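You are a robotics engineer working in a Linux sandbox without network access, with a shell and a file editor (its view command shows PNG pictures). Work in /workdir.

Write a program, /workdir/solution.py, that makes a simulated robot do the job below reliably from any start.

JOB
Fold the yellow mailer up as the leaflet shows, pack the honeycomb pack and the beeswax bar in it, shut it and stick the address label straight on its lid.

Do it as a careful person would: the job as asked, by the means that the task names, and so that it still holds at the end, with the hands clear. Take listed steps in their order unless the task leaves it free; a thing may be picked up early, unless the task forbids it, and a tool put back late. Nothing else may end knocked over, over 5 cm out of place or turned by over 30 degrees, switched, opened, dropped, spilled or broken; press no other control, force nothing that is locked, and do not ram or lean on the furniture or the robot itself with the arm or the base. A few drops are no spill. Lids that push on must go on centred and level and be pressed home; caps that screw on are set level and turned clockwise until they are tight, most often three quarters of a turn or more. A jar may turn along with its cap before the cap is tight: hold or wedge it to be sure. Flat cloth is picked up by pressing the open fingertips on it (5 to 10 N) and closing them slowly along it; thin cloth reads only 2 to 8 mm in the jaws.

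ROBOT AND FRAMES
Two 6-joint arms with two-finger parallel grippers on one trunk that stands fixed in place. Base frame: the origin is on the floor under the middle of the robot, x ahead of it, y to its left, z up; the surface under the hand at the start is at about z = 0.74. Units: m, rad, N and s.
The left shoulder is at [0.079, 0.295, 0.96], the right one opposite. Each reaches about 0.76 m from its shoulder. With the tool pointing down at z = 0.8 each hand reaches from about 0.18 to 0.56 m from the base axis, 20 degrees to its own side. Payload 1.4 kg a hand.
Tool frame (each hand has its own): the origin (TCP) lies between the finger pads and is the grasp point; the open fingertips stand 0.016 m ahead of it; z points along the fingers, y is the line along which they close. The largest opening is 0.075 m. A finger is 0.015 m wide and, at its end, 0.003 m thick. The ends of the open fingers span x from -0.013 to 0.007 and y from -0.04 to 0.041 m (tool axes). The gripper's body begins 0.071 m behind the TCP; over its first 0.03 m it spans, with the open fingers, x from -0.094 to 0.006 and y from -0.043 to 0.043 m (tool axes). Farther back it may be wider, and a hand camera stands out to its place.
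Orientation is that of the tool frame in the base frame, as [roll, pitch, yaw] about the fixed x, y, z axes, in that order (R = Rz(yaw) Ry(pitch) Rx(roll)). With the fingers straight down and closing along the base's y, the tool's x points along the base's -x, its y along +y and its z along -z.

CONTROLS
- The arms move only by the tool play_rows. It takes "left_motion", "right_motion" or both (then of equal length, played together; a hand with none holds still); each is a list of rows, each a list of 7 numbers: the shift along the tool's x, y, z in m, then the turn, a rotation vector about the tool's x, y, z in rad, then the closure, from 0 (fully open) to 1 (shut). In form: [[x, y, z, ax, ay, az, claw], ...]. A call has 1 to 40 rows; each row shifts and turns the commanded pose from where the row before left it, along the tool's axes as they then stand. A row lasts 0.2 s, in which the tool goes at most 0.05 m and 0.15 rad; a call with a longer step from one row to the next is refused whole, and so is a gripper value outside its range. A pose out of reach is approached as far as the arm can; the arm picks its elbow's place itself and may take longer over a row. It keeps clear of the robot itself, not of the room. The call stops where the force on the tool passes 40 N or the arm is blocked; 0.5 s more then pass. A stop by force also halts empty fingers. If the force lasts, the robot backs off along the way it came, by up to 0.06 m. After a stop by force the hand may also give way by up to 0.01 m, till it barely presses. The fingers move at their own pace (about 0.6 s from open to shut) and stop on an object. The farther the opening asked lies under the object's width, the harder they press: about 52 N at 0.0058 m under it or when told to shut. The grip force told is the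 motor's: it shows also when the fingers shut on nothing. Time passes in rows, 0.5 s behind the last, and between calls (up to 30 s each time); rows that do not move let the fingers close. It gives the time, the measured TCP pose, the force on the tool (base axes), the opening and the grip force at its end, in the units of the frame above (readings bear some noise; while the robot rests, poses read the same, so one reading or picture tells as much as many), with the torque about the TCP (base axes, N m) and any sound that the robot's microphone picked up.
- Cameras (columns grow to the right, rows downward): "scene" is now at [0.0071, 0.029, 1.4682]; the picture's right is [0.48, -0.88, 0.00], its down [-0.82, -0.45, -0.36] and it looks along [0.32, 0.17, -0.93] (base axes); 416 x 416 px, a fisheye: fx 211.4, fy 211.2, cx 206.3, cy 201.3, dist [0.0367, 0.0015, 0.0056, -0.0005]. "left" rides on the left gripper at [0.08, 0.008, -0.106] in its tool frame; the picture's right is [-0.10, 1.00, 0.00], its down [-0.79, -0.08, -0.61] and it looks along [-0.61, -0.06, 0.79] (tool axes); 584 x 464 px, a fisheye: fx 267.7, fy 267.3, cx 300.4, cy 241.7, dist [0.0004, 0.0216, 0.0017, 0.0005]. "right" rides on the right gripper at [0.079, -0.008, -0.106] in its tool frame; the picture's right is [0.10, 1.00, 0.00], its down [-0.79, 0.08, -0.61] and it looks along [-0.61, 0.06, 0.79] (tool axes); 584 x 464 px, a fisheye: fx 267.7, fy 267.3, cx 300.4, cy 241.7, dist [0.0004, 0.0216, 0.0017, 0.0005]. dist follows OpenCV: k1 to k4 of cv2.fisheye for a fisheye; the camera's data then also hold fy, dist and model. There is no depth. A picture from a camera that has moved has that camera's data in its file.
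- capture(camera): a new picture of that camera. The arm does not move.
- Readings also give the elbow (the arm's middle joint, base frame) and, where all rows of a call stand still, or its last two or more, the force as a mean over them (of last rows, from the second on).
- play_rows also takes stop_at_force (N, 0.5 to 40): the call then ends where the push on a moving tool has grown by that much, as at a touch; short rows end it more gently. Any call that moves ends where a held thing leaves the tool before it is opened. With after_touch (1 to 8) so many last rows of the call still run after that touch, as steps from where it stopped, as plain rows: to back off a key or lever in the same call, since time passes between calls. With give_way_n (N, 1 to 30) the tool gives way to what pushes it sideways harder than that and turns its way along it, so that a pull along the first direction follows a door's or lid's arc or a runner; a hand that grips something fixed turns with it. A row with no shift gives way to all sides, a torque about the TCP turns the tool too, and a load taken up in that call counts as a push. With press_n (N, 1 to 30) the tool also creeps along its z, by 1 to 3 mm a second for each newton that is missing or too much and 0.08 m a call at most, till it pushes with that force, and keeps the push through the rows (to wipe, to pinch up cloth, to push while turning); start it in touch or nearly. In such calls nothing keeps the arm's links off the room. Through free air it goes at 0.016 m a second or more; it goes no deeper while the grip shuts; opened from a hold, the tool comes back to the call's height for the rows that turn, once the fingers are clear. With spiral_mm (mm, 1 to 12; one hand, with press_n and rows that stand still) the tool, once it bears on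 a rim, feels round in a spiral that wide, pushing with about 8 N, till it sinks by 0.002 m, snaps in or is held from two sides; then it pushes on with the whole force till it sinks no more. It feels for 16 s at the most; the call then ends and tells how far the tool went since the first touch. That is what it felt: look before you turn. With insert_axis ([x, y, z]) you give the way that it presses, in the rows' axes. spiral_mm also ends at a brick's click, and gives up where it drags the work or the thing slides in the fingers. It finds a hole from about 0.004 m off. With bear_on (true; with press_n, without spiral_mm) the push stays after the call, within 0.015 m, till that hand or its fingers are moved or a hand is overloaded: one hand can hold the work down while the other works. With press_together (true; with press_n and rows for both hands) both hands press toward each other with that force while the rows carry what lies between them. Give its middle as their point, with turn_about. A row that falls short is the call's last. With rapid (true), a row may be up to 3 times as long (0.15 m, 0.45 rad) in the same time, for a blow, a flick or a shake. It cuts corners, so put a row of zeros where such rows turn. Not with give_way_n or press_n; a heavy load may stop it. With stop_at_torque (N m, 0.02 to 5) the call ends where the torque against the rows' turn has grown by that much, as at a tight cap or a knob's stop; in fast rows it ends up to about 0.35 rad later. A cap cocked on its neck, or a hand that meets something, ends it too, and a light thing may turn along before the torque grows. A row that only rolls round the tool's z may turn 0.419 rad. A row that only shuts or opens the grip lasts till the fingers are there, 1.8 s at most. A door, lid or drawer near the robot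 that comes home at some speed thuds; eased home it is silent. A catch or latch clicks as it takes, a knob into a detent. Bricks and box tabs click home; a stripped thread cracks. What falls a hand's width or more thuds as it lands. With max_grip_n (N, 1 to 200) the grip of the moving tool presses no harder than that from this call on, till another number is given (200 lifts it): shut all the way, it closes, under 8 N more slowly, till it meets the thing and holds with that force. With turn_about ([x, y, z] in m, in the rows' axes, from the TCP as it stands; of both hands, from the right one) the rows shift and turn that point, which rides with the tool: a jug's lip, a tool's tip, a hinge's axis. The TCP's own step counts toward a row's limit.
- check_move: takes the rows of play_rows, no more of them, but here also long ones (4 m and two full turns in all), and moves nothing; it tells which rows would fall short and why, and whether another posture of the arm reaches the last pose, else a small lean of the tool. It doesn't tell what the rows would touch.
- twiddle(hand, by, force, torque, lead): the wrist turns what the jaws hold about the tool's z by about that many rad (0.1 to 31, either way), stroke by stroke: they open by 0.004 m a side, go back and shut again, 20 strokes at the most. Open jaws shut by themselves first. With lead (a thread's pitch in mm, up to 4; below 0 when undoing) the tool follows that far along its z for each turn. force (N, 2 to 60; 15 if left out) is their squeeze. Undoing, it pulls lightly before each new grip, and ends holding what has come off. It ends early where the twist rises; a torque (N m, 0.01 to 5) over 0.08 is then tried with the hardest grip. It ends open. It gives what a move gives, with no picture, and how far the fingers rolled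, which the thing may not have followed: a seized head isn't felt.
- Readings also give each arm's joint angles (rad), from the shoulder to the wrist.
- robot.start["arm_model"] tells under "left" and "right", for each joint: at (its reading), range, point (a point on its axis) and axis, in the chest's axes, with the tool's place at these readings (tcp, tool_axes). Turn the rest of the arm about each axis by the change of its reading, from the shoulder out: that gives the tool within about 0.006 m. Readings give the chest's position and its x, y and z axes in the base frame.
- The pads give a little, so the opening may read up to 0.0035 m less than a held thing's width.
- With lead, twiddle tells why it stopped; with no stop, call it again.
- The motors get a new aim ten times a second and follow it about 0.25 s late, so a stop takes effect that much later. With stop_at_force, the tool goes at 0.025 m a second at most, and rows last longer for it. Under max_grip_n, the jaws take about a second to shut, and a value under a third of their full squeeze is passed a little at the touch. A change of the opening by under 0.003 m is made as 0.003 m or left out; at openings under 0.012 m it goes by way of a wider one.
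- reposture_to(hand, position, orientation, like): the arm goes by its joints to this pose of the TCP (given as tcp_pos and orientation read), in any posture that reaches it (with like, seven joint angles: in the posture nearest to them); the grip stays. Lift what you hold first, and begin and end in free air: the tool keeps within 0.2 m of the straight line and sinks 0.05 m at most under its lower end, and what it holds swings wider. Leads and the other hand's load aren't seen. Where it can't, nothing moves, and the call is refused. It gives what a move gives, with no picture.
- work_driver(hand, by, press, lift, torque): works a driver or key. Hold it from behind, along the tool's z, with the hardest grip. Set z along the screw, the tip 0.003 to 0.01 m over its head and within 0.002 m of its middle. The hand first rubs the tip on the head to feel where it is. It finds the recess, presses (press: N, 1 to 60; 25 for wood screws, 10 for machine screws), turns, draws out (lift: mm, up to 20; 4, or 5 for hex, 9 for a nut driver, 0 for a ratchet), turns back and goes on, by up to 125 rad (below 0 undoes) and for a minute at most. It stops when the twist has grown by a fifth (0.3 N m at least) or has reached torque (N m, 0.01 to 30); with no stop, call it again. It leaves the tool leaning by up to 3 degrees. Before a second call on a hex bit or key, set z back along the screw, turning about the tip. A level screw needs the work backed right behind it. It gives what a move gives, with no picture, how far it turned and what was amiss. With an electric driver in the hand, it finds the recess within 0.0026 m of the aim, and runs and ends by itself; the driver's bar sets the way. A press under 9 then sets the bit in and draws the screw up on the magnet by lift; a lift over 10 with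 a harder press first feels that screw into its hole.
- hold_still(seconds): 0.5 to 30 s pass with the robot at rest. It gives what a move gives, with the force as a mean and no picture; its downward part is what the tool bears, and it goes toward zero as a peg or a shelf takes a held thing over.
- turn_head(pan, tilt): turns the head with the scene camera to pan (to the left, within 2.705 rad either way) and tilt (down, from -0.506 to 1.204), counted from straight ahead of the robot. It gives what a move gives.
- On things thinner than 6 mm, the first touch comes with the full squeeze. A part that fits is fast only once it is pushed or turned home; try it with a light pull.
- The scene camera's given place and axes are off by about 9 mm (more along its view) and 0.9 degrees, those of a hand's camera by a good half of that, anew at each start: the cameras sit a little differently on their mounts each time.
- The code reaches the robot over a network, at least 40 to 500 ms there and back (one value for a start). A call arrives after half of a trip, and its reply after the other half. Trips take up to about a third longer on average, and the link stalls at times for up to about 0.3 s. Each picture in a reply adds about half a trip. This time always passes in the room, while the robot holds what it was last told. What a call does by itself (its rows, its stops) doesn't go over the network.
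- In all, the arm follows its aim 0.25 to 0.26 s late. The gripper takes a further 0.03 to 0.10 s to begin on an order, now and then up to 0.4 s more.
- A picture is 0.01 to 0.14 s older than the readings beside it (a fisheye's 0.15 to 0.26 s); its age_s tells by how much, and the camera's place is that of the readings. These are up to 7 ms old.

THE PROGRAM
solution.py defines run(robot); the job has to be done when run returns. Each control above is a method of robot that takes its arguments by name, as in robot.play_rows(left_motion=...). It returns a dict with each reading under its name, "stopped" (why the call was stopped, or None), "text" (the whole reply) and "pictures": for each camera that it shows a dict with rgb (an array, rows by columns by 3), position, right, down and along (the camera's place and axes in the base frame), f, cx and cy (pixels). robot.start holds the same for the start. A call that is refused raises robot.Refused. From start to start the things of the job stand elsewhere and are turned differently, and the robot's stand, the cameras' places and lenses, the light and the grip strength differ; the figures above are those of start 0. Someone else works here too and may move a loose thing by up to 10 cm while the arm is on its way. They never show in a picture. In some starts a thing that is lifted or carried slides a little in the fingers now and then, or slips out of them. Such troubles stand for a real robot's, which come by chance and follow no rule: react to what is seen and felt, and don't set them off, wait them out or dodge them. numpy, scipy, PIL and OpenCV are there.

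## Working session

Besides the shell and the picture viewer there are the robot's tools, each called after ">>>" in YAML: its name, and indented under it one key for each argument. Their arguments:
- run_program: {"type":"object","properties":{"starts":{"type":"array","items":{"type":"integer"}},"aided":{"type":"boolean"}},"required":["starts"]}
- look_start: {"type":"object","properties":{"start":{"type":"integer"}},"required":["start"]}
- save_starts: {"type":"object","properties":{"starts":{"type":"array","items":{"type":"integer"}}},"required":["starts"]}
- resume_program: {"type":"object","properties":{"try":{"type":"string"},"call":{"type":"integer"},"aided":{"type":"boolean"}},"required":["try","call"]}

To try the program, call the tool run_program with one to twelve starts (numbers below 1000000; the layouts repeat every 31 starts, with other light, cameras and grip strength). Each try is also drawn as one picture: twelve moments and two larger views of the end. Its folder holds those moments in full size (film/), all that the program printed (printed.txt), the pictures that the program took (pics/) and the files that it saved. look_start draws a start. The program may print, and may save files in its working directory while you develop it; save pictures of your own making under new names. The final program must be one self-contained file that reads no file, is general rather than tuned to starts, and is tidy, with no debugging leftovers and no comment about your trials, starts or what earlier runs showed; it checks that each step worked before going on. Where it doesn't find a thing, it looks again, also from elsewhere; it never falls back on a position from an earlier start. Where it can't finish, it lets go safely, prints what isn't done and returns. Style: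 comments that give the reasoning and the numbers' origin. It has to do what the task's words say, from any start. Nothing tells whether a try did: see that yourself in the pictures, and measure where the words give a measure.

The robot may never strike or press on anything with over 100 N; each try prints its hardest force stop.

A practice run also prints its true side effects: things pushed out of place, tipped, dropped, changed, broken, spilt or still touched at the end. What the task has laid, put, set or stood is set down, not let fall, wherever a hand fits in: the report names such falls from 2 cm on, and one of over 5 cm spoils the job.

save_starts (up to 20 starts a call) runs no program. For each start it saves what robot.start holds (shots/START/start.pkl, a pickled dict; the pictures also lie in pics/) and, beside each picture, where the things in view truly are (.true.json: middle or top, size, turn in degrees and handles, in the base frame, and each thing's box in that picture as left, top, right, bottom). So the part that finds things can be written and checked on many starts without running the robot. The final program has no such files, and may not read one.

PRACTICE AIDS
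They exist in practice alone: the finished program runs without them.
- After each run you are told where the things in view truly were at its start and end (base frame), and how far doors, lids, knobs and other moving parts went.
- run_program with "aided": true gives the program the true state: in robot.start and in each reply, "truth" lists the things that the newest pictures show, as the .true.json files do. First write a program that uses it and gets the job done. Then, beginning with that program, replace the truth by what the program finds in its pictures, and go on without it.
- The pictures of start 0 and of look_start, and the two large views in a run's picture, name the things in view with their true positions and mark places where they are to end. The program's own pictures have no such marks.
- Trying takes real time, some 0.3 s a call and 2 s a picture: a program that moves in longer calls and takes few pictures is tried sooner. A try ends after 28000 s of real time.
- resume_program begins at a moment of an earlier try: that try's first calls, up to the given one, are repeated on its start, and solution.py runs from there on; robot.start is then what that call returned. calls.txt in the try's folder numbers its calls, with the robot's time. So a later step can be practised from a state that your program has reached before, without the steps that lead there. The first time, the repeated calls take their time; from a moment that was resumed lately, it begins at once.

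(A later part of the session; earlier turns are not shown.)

```bash
cd /workdir/dev; cat p_job.py
```

```text
# Card creeps under load: in this many seconds a fold that is held has set as far as it will.
SETTLE = 7.0
# friction of card on the table
SLIDING = 0.5


def sprung(angle):
    """Where a crease comes to rest after a fold to this angle. A right angle thus takes a fold of about 160 degrees."""
    return max(0.6 * (angle - 13), 0)


def chain(side, *angles):
    """The angles of a side's three creases."""
    return {f"{side} {name}": angle for name, angle in zip(("outer", "top", "inner"), angles)}


# a side that is locked, one that has been rolled but has sprung open, and one that lies flat
LOCKED, LOOSE, FLAT = (90, 90, 90), (52, 42, 66), (0, 0, 0)
# How a side is curled up: x and z of the inner fingertip, the hand's lean, its opening and its push. The tip lifts the edge and goes up
# the outer wall. Over the top the jaws open, so that it rides down the inner wall while the outer finger keeps the outer wall upright.
CURL = [(205, 19, 35, 0, 2), (194, 34, 35, 0, 2), (178, 47, 35, 0, 2), (150, 66, 38, 0), (120, 77, 40, 15), (98, 78, 40, 35),
        (79, 73, 32, 58), (64, 62, 18, 70), (60, 50, 6, 70), (60, 40, 0, 58), (60, 31, 0, 43), (61, 24, 0, 39), (73, 15, 0, 27)]


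class Job(Worker):
    """The steps of the job. Places on the mailer are in its own axes, in mm."""

    def __init__(self, robot):
        super().__init__(robot)
        self.stations, self.route = {}, None
        # the farthest that the lid and the tuck flap have been folded
        self.most = {"lid": 0, "tuck": 0}
        # where the right hand finds the middle of the right wall's rim
        self.rim = 94.5

    def steps(self):
        """The ears are folded while the walls beside them leave room for a hand; the order is otherwise the leaflet's."""
        step = lambda action, *args, states=(): partial(self.attempt, partial(action, *args), *states)
        fold = lambda panel, *action: step(*action, states=[{panel: angle} for angle in (90, 45, 20, 0)])
        failures = [{"back": back, **chain("left", *side)} for back, side in ((46, LOOSE), (46, FLAT), (20, FLAT), (0, FLAT))]
        return [("find the things", self.survey),
                ("slide the blank into reach", self.prepare),
                ("fold the right back ear", fold("right back ear", self.back_ear, "right")),
                ("fold the front wall", fold("front", self.front)),
                ("fold the left front ear", fold("left front ear", self.front_ear, "left")),
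                ("fold the left back ear", fold("left back ear", self.back_ear, "left")),
                ("fold the right front ear", fold("right front ear", self.front_ear, "right")),
                ("raise the back wall and lock the left side", partial(self.lock, self.left_wall, {"back": 90, **chain("left", *LOCKED)}, *failures)),
                ("lock the right side", partial(self.lock, self.right_wall, *[chain("right", *side) for side in (LOCKED, LOOSE, FLAT)])),
                ("press the sides home", step(self.seat)),
                ("pack the goods", self.pack),
                ("fold the wings", self.wings),
                ("fold the tuck flap", step(self.tuck)),
                ("shut the lid", step(self.close)),
                ("turn the box for the label", self.turn_box),
                ("stick the label on", self.label)]

    def attempt(self, action, *states):
        """Do a step, look at the outcome, and try again if need be. states: how the card is to stand, and how else it may."""
        for _ in range(4):
            try:
                action()
                trouble = None
            except Upset as upset:
                trouble = upset
            self.look(*states)
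            if states[0].items() <= self.box.angles.items() if states else trouble is None:
                return
            print("RETRY", trouble, states and {name: self.box.angles[name] for name in states[0]})  # dev
        raise Unfinished(trouble or "the card springs back")

    def lock(self, action, *states):
        """Only the clicks of its two tabs tell a side that is locked from one that merely stands."""
        clicks = self.rig.clicks
        for _ in range(3):
            self.attempt(action, *states)
            if self.rig.clicks >= clicks + 2:
                return
        print("A side stands, but its tabs were not heard to click.")

    # ---- making room

    def survey(self):
        for hand in HANDS:
            self.rig.anchor(hand)
        self.rig.robot.turn_head(pan=0, tilt=1.2)
        self.calibrate(8)
        view = self.look()
        for name in THINGS:
            self.find(name, view)
        self.table = table = Table(view, [self.box, *self.things.values()])
        fixed, loose = [self.things["feeder"], self.things["label"]], [self.things[name] for name in GOODS]
        # both hands reach all folds with the mailer 0.39 to 0.44 m ahead; the left hand does most at the lid
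        flat = table.station(FLAT_WORK, fixed, loose, (0.4, 0), (0.03, 0.08))
        self.stations = {"flat": flat, "roll": table.station(ROLL_WORK, fixed, [], (flat.x, flat.y), (0.03, 0.05)),
                         "lid": table.station(LID_WORK, fixed, [], (0.39, 0.07), (0.02, 0.02))}
        self.route = Route(table, fixed, loose, flat)
        self.planned(view)  # dev

    def prepare(self):
        """The errors of the readings change with the posture, so they are measured once more where the work is done."""
        self.attempt(partial(self.bring, 0.008, 2.5))
        self.calibrate(6)

    def asides(self, name, used):
        """Places for one of the goods, best first, clear of the others and of some cells (used: the distance from them). Most kinds
        of grip reach it 0.31 to 0.43 m from the left shoulder and at least 0.36 m ahead, with its length pointing at that shoulder."""
        thing, shoulder = self.things[name], self.arms["left"].point[0, :2]
        room = np.minimum.reduce([used - 0.07, self.table.clearance(self.besides(name)) - 0.08, self.table.inside - 0.065, np.zeros_like(used)])
        reach = np.maximum(np.abs(np.linalg.norm(RASTER - shoulder, axis=2) - 0.37) - 0.06, 0)
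        cost = 20 * (reach - 2 * room) + 6 * np.maximum(0.36 - RASTER[..., 0], 0) + np.linalg.norm(RASTER - [thing.x, thing.y], axis=2)
        for _ in range(16):
            place = RASTER.reshape(-1, 2)[cost.argmin()]
            yield Thing(*place, np.degrees(np.arctan2(*(place - shoulder)[::-1])), thing.size)
            cost[np.linalg.norm(RASTER - place, axis=2) < 0.03] = np.inf

    def clear_way(self):
        """Goods that lie where the blank or the hands have to go are set down farther out."""
        used = [body for box in self.route.poses(self.box) for body in box.bodies()]
        used += [placed(work, box) for work, box in zip((FLAT_WORK[len(BLANK):], ROLL_WORK, LID_WORK), self.stations.values())]
        used = distance(fill(used))
        for name in sorted(GOODS, key=lambda name: -self.things[name].y):
            clear = lambda thing: look_up(used, thing.points()).min() > 0.012
            if not clear(self.things[name]):
                goal = next(self.asides(name, used))
                self.shift(name, lambda: goal, lambda thing: clear(thing) or near(thing, goal, 0.015, 180))

    def bring(self, metres=0.025, degrees=6):
        """Slide the blank to its station, stroke by stroke, unless it lies that near it."""
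        for _ in range(14):
            self.clear_way()
            if near(self.box, self.stations["flat"], metres, degrees):
                return
            poses = self.route.poses(self.box)
            # the rest of the way in equal strokes of up to 60 degrees or 18 cm
            strokes = np.ceil((len(poses) - 1) / 6)
            self.drag(poses[:int(np.ceil((len(poses) - 1) / strokes)) + 1])
            self.look()
            # a close hit leaves the most room, but is not worth more than a few strokes
            if len(poses) == 2:
                metres, degrees = min(metres * 1.5, 0.025), min(degrees * 1.5, 6)
        raise Unfinished("the blank could not be slid into place")

    def drag(self, poses, force=8.0):
        """Slide the blank through some poses. One hand's fingertips cannot turn it, so both hands press, far apart."""
        tracks = np.array([placed(self.box.spots(), box) for box in poses])
        free = self.table.clearance([self.things["feeder"], self.things["label"]])
        spare = np.minimum(look_up(self.table.inside, tracks).min(0) - 0.02, look_up(free, tracks).min(0) - 0.09)
        cost = {}
        for hand, arm in self.arms.items():
            # an upright hand works from 0.27 to 0.46 m from its shoulder; farther out it has to lean
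            reach = np.linalg.norm((tracks - arm.point[0])[..., :2], axis=2)
            short = np.minimum.reduce([spare, reach.min(0) - 0.27, tracks[..., 0].min(0) - 0.28, spare * 0])
            cost[hand] = np.maximum(reach.max(0) - 0.46, 0) ** 2 * 8 - 10 * short
        between = (tracks[:, :, None, 1] - tracks[:, None, :, 1]).min(0)
        score = np.minimum(between, 0.22) - 0.1 * between - cost["left"][:, None] - cost["right"]
        paths = {}
        for hand, spot in zip(HANDS, np.unravel_index(np.argmax(score), score.shape)):
            room, turns = self.room(hand, beside=[]), [tool(SIGN[hand] * Y, -X, 15, pitch) for pitch in range(0, 51, 3)]
            paths[hand] = [room.best((Aim(p, R, 1, corner(R)) for R in turns), lambda aim: [aim, aim.but(UP * 0.02)]) for p in tracks[:, spot]]
        for hand in HANDS:
            self.travel(hand, paths[hand][0].but(UP * 0.02))
        if self.moved():
            return
        self.rig.move({hand: [path[0].but(-UP * 0.002), path[0].but(push=-UP * force)] for hand, path in paths.items()}, step=0.01)

        def pull(a, b):
            # The soft arms would trail by a centimetre or two, so friction is fed forward. Not all of it, though:
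            # to fall short is mended by going on, while to overshoot would start a swing to and fro.
            way = (b.p - a.p) / max(np.linalg.norm(b.p - a.p), 0.002)
            return b.but(push=(0.7 * SLIDING * way - UP) * force)

        self.rig.move({hand: [pull(a, b) for a, b in zip(path, path[1:])] for hand, path in paths.items()}, step=0.012, rest=1)
        self.box = goal = poses[-1]
        self.show("dragged", *HANDS)  # dev
        # the card creeps under the fingertips and falls a tenth behind; on the last stroke the hands go on by what is missing
        ends = {hand: path[-1] for hand, path in paths.items()}
        for metres, degrees in ((0.03, 12), (0.018, 7), (0.012, 5)) if near(goal, self.stations["flat"], 0.001, 0.1) else ():
            # if the miss is large or does not shrink, the fingertips are slipping, and a new stroke does better
            if not self.glance(self.eyes.view()) or near(self.box, goal, 0.004, 1.2) or not near(self.box, goal, metres, degrees):
                break
            farther = {hand: aim.but(p=goal.p(*self.box.local(aim.p))) for hand, aim in ends.items()}
            if any(self.arms[hand].posture(aim) is None for hand, aim in farther.items()):
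                break
            self.rig.move({hand: [pull(ends[hand], aim)] for hand, aim in farther.items()}, step=0.008, rest=1)
            self.box, ends = goal, farther
        self.rig.move({hand: [aim.but(push=-UP * force), aim, aim.but(UP * 0.03)] for hand, aim in ends.items()})

    # ---- folds that begin flat on the table

    def hold(self, hand, spots, work, folds=()):
        """Pin the card to the table at one of some spots, leaning so as to leave room for the other hand's aims (work)
        and for the card on its way (folds). 18 N give the card a hold of 9 N on the table."""
        poses = self.pressing(hand, [self.box.p(*spot, CARD) for spot in spots])
        # a later spot in the list counts as 8 degrees more of lean
        ranked = sorted(((np.degrees(np.arccos(-aim.R[2, 2])) + 8 * k, aim) for aims in poses for k, aim in enumerate(aims)), key=lambda pair: pair[0])
        aim = self.room(hand, folds, work).best([aim for _, aim in ranked], lambda aim: [aim, aim.but(UP * 0.02)])
        print("hold", self.box.local(aim.p), aim.R[:, 2], aim.R[:, 0])  # dev
        self.travel(hand, aim.but(UP * 0.02))
        self.confirm()
        self.press(hand, aim, 18)
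        # a leaning fingertip takes the card along by some millimetres as it comes to bear
        self.glance(self.eyes.view())

    def against(self, hand, *path, **options):
        """Push along the table while the hand that holds the card pushes back as hard, so that the card stays put."""
        other = self.arms[OTHER[hand]].aim
        back = [other.but(push=np.r_[-aim.push[:2], other.push[2]]) for aim in path]
        self.rig.move({hand: path, OTHER[hand]: back}, **options)

    def swing(self, hand, name, hinge, camera, least, marks):
        """Gives aims for the outer finger of the half open hand along an arc about a crease that lies on the table. They push
        toward the crease (push) and round it (drive). The hand is pitched just enough to reach the arc's marks."""

        def arc(pitch, angle, radius, push=0.0, lean=10, opening=30, drive=0.0):
            out = self.box.R @ [*PANELS[name][2], 0]
            R = tool(-out, self.box.R @ camera, lean, pitch)
            c, s = np.cos(np.radians(angle)), np.sin(np.radians(angle))
            along, normal = out * c + UP * s, out * s - UP * c
            p = self.box.p(*hinge, CARD / 2) + (along * radius + normal * CARD / 2) / 1000
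            return Aim(p, R, claw(opening), fingertip(R, out, opening), -along * push - normal * drive)

        return partial(arc, self.room(hand, beside=[], but=[name]).best(range(least, 51, 3), lambda pitch: [arc(pitch, *mark) for mark in marks]))

    def crack(self, hand, arc, length, top, push):
        """A flat panel leaves no gap for a finger. Its edge is lifted by friction, which sets the crease by about 10 degrees.
        Gives the table's height as the finger has felt it."""
        arm, start = self.arms[hand], arc(0, length + 8)
        self.travel(hand, start.but(UP * 0.025))
        for deep in (0.0035, 0.005, 0.0065):
            self.rig.go(hand, start.but(UP * 0.02), start.but(UP * 0.012), step=0.006)
            level = self.touch(hand, start)
            # the finger stays on the table while the push grows, or it would ride over the edge
            self.against(hand, start.but(level - UP * deep), *[arc(0, length - 1, push).but(level - UP * deep * part) for part in (1, 0.85, 0.7, 0.55)])
            self.show("pushed", hand, OTHER[hand])  # dev
            self.against(hand, arc(0, length - 1, push).but(level),
                         *[arc(a, length - 1, push).but(level + UP * (0.001 + a / 12000)) for a in np.linspace(5, top, 7)])
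            self.show("cracked", hand)  # dev
            # with no edge to bear on, the push carries the finger on sideways, by 2.5 mm or more for each newton
            level_push = arm.aim.push * [1, 1, 0]
< truncated lines 243-714 >
... aims], step=0.008)
            self.show(f"lead {stage[-1]} {bias * 1000:.0f} felt {self.felt():.0f}", "left", "right")  # dev
            self.most = {name: max(self.most[name], angle) for name, angle in zip(("lid", "tuck"), stage[-1])}
            if self.felt() >= until:
                return
            # with no flap to bear on, the push carries the finger on
            missed = (aims[-1].p - arm.where()) @ back
            if missed + bias < -0.014 or not self.held():
                self.leave_tuck(place)
                raise Upset("a finger has slipped off the box")
            bias = np.clip(bias + 0.6 * missed, -0.02, 0.02)

    def leave_tuck(self, place):
        """Out to the front first and then up, in case the finger has got under the flap."""
        aim, z = self.on_tuck(place, 0, 0, 1), self.box.local(self.arms["left"].where())[2]
        self.rig.go("left", *[aim.but(p=self.box.p(place[0], *at)) for at in ((-92, max(z, 75)), (-92, 165), (-50, 195))], step=0.02, rest=1)
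        self.box.angles.update(zip(("lid", "tuck"), self.resting()))

    def soften(self, place):
        """A finger would slip against new creases. So first the flap is folded farther, and then the lid, with the flap outside."""
        if self.most["tuck"] < 100:
            # from about 112 degrees on, the finger would slide off the flap's end
            self.lead(place, [(6, 45, 0.1), (13, 50), (18, 62), (23, 78), (26, 85)], [(27, 92)], [(28, 99)], [(29, 105)], [(30, 110)], until=101)
            self.most["tuck"] = np.clip(self.felt(), 101, 110)
            self.rig.wait(2)
            # the way back keeps in front of the flap's end, in case that has sprung past the finger
            eased = self.on_tuck(place, 27, 80, 2)
            self.rig.go("left", eased, *[eased.but(p=self.box.p(place[0], *at)) for at in ((-50, 175), (-45, 215))], step=0.015)
        if self.most["lid"] < 80:
            lid, shut = self.resting()[0], lambda lid, force=0, off=0: self.on_top(place, lid, 88, 0, force, off + 3, 0)
            behind = shut(lid, 0, 18)
            self.rig.go("left", behind.but(p=self.box.p(place[0], 45, 225)), rest=2)
            self.rig.go("left", behind.but(UP * 0.04), behind, shut(lid, 0, 4), step=0.012)
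            for angles in np.linspace(lid + 5, 85, 12).reshape(4, 3):
                if not self.held():
                    self.rig.go("left", shut(max(angles[0] - 30, lid), 0, 30), step=0.02)
                    raise Upset("a finger has slipped off the box")
                self.rig.go("left", *[shut(a, 2.3) for a in angles], step=0.012)
            self.show("soft", "left")  # dev
            self.rig.wait(6)
            # the soft arm stays 4 degrees short, and a fold that is held sets like a quick one that goes 9 degrees farther
            self.most["lid"] = 90
            self.rig.go("left", *[shut(a) for a in np.linspace(78, 48, 4)], shut(48, 0, 45), step=0.02)
            self.rig.go("left", self.on_tuck(place, *self.resting(), 30))

    def close(self):
        """The flap's end passes inside the front wall if it is folded by over 103 degrees when the lid is at 63; 118 leaves 14 mm."""
        if self.most["lid"] == 0:
            self.slide()
        box = self.box
        self.hold_rim()
        place = self.room("left", but=PANELS).best(itertools.product((15, 5, -5, -15, -25), (15, 25)),
                                                   lambda place: [self.on_tuck(place, *at) for at in ((*self.resting(), 14), (40, 110), (69, 119))])
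        print("close", place)  # dev
        self.travel("left", self.on_tuck(place, *self.resting(), 14))
        self.soften(place)
        lid = self.resting()[0]
        self.lead(place, *[[(max(a, lid + 3), b)] for a, b in ((48, 68), (50, 80), (51, 92), (52, 105), (53, 113), (55, 117), (60, 118), (65, 119), (69, 119))])
        # The jaws narrow till the back finger bears on the lid, so the flap's end is under the wall's rim even if the front one has slid.
        last, R = self.arms["left"].aim, box.R @ tool(Y, -X, 12, place[1])
        self.rig.go("left", *[last.but(R=R, claw=claw(opening), at=fingertip(R, box.R @ -Y, opening)) for opening in np.linspace(68, 55, 5)], rest=1)
        self.show("cupped", "left")  # dev
        # the flap then springs against the wall's inside, and friction keeps it down
        self.rig.go("left", *[self.on_top(place, lid, radius, opening, 4, 0, lean) for lid, radius, opening, lean
                              in ((78, 55, 55, 10), (80, 55, 61, 7), (82, 55, 67, 4), (84, 57, 72, 3))], step=0.008, rest=1)
        self.show("down", "left")  # dev
        self.stow("right")
        self.rig.go("left", self.on_top(place, 90, 60, 72), self.on_top(place, 90, 60, 72, 10), step=0.005, rest=10)
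        self.show("home", "left")  # dev
        # a lid that is home gives way under the finger, which then feels 5 N at most; one that sits on something does not
        blocked = self.arms["left"].force[2] > 12
        self.rig.go("left", self.on_top(place, 90, 60, 72), self.on_top(place, 90, 60, 72, 0, 25), step=0.01)
        # seen from above, a lid that has sprung up hides in the box's outline; the hand's camera sees it from the side
        self.most["lid"] = 98
        self.leave_tuck(place)
        shut = self.locate(self.eyes.view(), box.at(box.x, box.y, box.yaw, lid=90, tuck=90))[0]
        view, self.box = self.eyes.view("left"), box.at(shut.x, shut.y, shut.yaw)
        print("shut?", view.agreement(shut), view.agreement(self.box))  # dev
        if view.agreement(shut) < max(view.agreement(self.box), 0):
            raise Upset("the lid has sprung up again")
        if blocked:
            raise Unfinished("something under the lid keeps it from shutting")
        self.box = shut

    # ---- the label

    def carry(self, goal):
        """The shut box is too wide for the jaws, so the hands squeeze it between their fingertips, low on its ends, and slide it."""
        box, paths = self.box, {}
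        way = np.array([goal.x - box.x, goal.y - box.y, (goal.yaw - box.yaw + 180) % 360 - 180])
        poses = [box.at(*(way * part + [box.x, box.y, box.yaw])) for part in np.linspace(0, 1, 7)]
        places = [(poses[0], 125), *[(pose, 102) for pose in poses], (poses[-1], 125)]
        for hand, s in SIGN.items():
            turns = [tool(-s * X, -Y, lean, pitch) for lean in (30, 22) for pitch in (10, 20, 0, 30, 40, -10)]
            paths[hand] = self.room(hand, beside=[], but=PANELS).best([Aim(pose.p(s * x, 0, 20), pose.R @ R, 1) for pose, x in places] for R in turns)
            self.travel(hand, paths[hand][0])
        self.confirm()
        # the table holds each end back with about 1 N, which a squeeze of 5 N passes on by friction
        pushes = {hand: [b.but(push=pose.R @ X * -5 * SIGN[hand] + (b.p - a.p) / max(np.linalg.norm(b.p - a.p), 0.002))
                         for pose, a, b in zip(poses, path[1:2] + path[1:], path[1:])] for hand, path in paths.items()}
        self.rig.move({hand: [path[1], *pushes[hand]] for hand, path in paths.items()}, step=0.01, turn=0.06, rest=1)
        self.box = poses[-1]
        self.show("turned", *HANDS)  # dev
        self.rig.move({hand: path[-2:] for hand, path in paths.items()}, step=0.015)

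    def turn_box(self):
        """With the label's length pointing at the right shoulder, that wrist can lay it with the camera on either side, and the
        arms do not cross. 6 degrees short of that is the middle of the wrist's range."""
        lid = self.stations["lid"]
        ahead, left = (lid.p(0, 0, 0) - self.arms["right"].point[0])[:2]
        goal = lid.at(lid.x, lid.y, np.degrees(np.arctan2(left, ahead)) - 96)
        for _ in range(4):
            if not near(self.box, goal, 0.025, 7):
                with contextlib.suppress(Upset):
                    self.carry(goal)
                self.look()

    def on_label(self, label, way, y, z, tilt, opening=0):
        """The hand at a label's free end, pointing along it and down by tilt, one finger over the other."""
        return Aim(label.p(0, y, z), rz(label.yaw) @ tool(Y, way * X, 90 - tilt), claw(opening))

    def address(self):
        """The label's place on the shut lid, as the leaflet shows it."""
        x, y, top = self.box.p(21, 0, 61)
        return Thing(x, y, self.box.yaw, THINGS["label"][0], top)

    def peel(self, deeper):
        """The label's end stands out over the feeder's bar: the lower finger goes under it and bends it up, and the hand
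        draws it off upward. Gives the side that the camera is on."""
        arm, view = self.arms["right"], self.look()

        def path(label, way, tilt):
            s, c = np.sin(np.radians(tilt)), np.cos(np.radians(tilt))
            lower = lambda y, z, opening: self.on_label(label, way, y + s * opening / 2, z + c * opening / 2, tilt, opening)
            # The lower fingertip passes 9 mm clear of the label's end, goes level under it, and then round the bar, 24 mm from that end.
            start = lower(-40 - (9 - 10 * c) / s, -10, 44)
            curl = np.r_[np.linspace((deeper - 31, -10, 44), (deeper - 29, 1, 28), 5), np.linspace((deeper - 29, 1, 28), (-23, 11, 12), 5)[1:]]
            return [start.but(-start.R[:, 2] * 0.04), start] + [lower(*at) for at in (*curl, (-20, 14, 0), (-23, 28, 0), (-30, 50, 0), (-30, 90, 0))]

        feeder, label = self.find("feeder", view), self.find("label", view)
        label.yaw += 180 * (rz(label.yaw)[:2, 1] @ [feeder.x - label.x, feeder.y - label.y] < 0)
        way, tilt = self.room("right", but=["label", "feeder"]).best(
            ((way, tilt) for tilt in (45, 50, 40, 55, 35, 60, 65) for way in (1, -1)),
            lambda how: [path(label, *how)[k] for k in (0, 1, 2, 11, 14)] + [self.on_label(self.address(), how[0], -25, 10, 40)])
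        print("peel", way, tilt)  # dev
        self.travel("right", path(label, way, tilt)[0], rest=2)
        seen = self.spot(self.eyes.view("right"), "label", 0.04)
        if seen is None or not near(seen, label, 0.015, 10, 180):
            raise Upset("the label is not where it was")
        seen.yaw = label.yaw + (seen.yaw - label.yaw + 90) % 180 - 90
        aims = path(seen, way, tilt)
        self.rig.go("right", *aims[:2], step=0.012, rest=1)
        self.rig.go("right", aims[2], step=0.005, rest=1)
        self.rig.go("right", *aims[3:11], rest=1)
        # jaws that snap shut would wrench at the part that still sticks
        self.rig.go("right", aims[11], rest=5, max_grip_n=7)
        self.show("shut", "right")  # dev
        self.rig.go("right", *aims[12:], step=0.006, rest=1)
        self.show("peeled", "right")  # dev
        del self.things["label"]
        arm.load, self.origins["right"] = block(np.linspace(-25, 25, 6), (0,), np.linspace(20, 82, 7)) / 1000, aims[12]
        return way

    def lay(self, way):
        """The far end goes down first and sticks; the hand then lowers the rest, and the other hand pins it while the fingers leave."""
        arm, place, tilt = self.arms["right"], self.address(), 40
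        # the label in the hand: its shift across, how far it stands out of the fingers, its turn and its droop
        held = np.array([0, 66, 0, 4.0])
        steep = lambda: held[1] * np.sin(np.radians(tilt + held[3])) * 0.97

        def grip(z, hover=0.0):
            # with the far end in its place and the fingers z over the lid; the label bends, which shortens it a little
            aim = self.on_label(place, way, 40 - np.sqrt(held[1] ** 2 - 1.15 * z * z), z + hover, tilt)
            normal = aim.R[:, 1] * np.sign(aim.R[2, 1])
            return aim.but(place.p(-held[0], 0, 0) - place.p(0, 0, 0), R=rot(normal * -np.radians(held[2])) @ aim.R)

        def sheet(x):
            tip, R = arm.pose()
            normal = R[:, 1] * np.sign(R[2, 1])
            corners = block((-25, 25), (x[1] - 80, x[1]), (0, 0.2)) @ (rz(x[2]) @ rx(-x[3])).T + [x[0], 0, 0]
            return [tip + corners @ [cross(R[:, 2], normal), R[:, 2], normal] / 1000]

        self.travel("right", grip(steep(), 25))
        load, arm.load = arm.load, Arm.load
        turns = [self.box.R @ tool(rz(yaw) @ Y, rz(yaw) @ -X, 0, pitch) for pitch in (30, 40, 50) for yaw in (0, -15, -30)]
        dab = self.room("left", beside=[grip(8).but(claw=claw(14))], but=PANELS).best(
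            (Aim(place.p(0, 24, 0), R, 1, TIP + [0.006, 0, 0]) for R in turns), lambda aim: [aim, aim.but(-aim.R[:, 2] * 0.05)])
        arm.load = load
        self.travel("left", dab.but(-dab.R[:, 2] * 0.11 + self.box.R @ Y * 0.02, claw=0), rest=1)
        self.confirm()
        view = self.eyes.view("left")
        # a large turn is believed only if it explains the outline clearly better than a small one
        small, large = [view.fit(lambda x: sheet(held + x), [4, 5, turn, 3], "white", (25, 15, 8, 4, 2)) for turn in (2, 8)]
        change, _, found = large if large[2] > small[2] + 0.1 else small
        held += change
        # The label was taken straight and by its middle, and the hands are known to each other only within 6 mm
        # and 3 degrees. So only what goes beyond that counts as a slide in the fingers.
        held[[0, 2]] -= np.clip(held[[0, 2]], [-6, -3], [6, 3])
        self.measured(view, sheet(held), held, found)  # dev
        arm.load = Arm.load
        if found < 0.3:
            raise Upset("the label is not in the hand")
        self.rig.go("right", grip(steep(), 15), grip(steep()), grip(25), grip(10), step=0.004, rest=1)
        self.show("laid", "right")  # dev
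        self.rig.go("left", dab.but(-dab.R[:, 2] * 0.02), rest=1)
        self.press("left", dab, 12)
        free = arm.aim.but(arm.aim.R[:, 1] * np.sign(arm.aim.R[2, 1]) * 0.006, claw=claw(12))
        self.rig.go("right", free, rest=2)
        self.rig.go("right", free.but(self.box.R @ -Y * 0.04), step=0.004)
        self.show("back", "right")  # dev
        self.stow("right")
        # from the part that sticks outward, so that no blister is left
        for y in (10, -3, -15, -26, -35, 35):
            slack, spot = self.arms["left"].aim.but(push=np.zeros(3)), dab.but(p=place.p(0, y, 0))
            self.rig.go("left", slack, slack.but(UP * 0.014), spot.but(UP * 0.012), step=0.012)
            self.press("left", spot, 10)

    def label(self):
        way = None
        for deeper in (0, 3, -3, 6, 0):
            try:
                if not len(self.arms["right"].load):
                    way = self.peel(deeper)
                self.lay(way)
            except Upset as upset:
                print("Trying again:", upset)
                self.look()
                continue
            view = self.look()
            self.things["label"] = self.address()
            seen = self.spot(view, "label", 0.08)
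            if seen and near(seen, self.address(), 0.02, 6, 180):
                return
            raise Unfinished("the label does not lie straight in its place")
        raise Unfinished("the label could not be taken")
```

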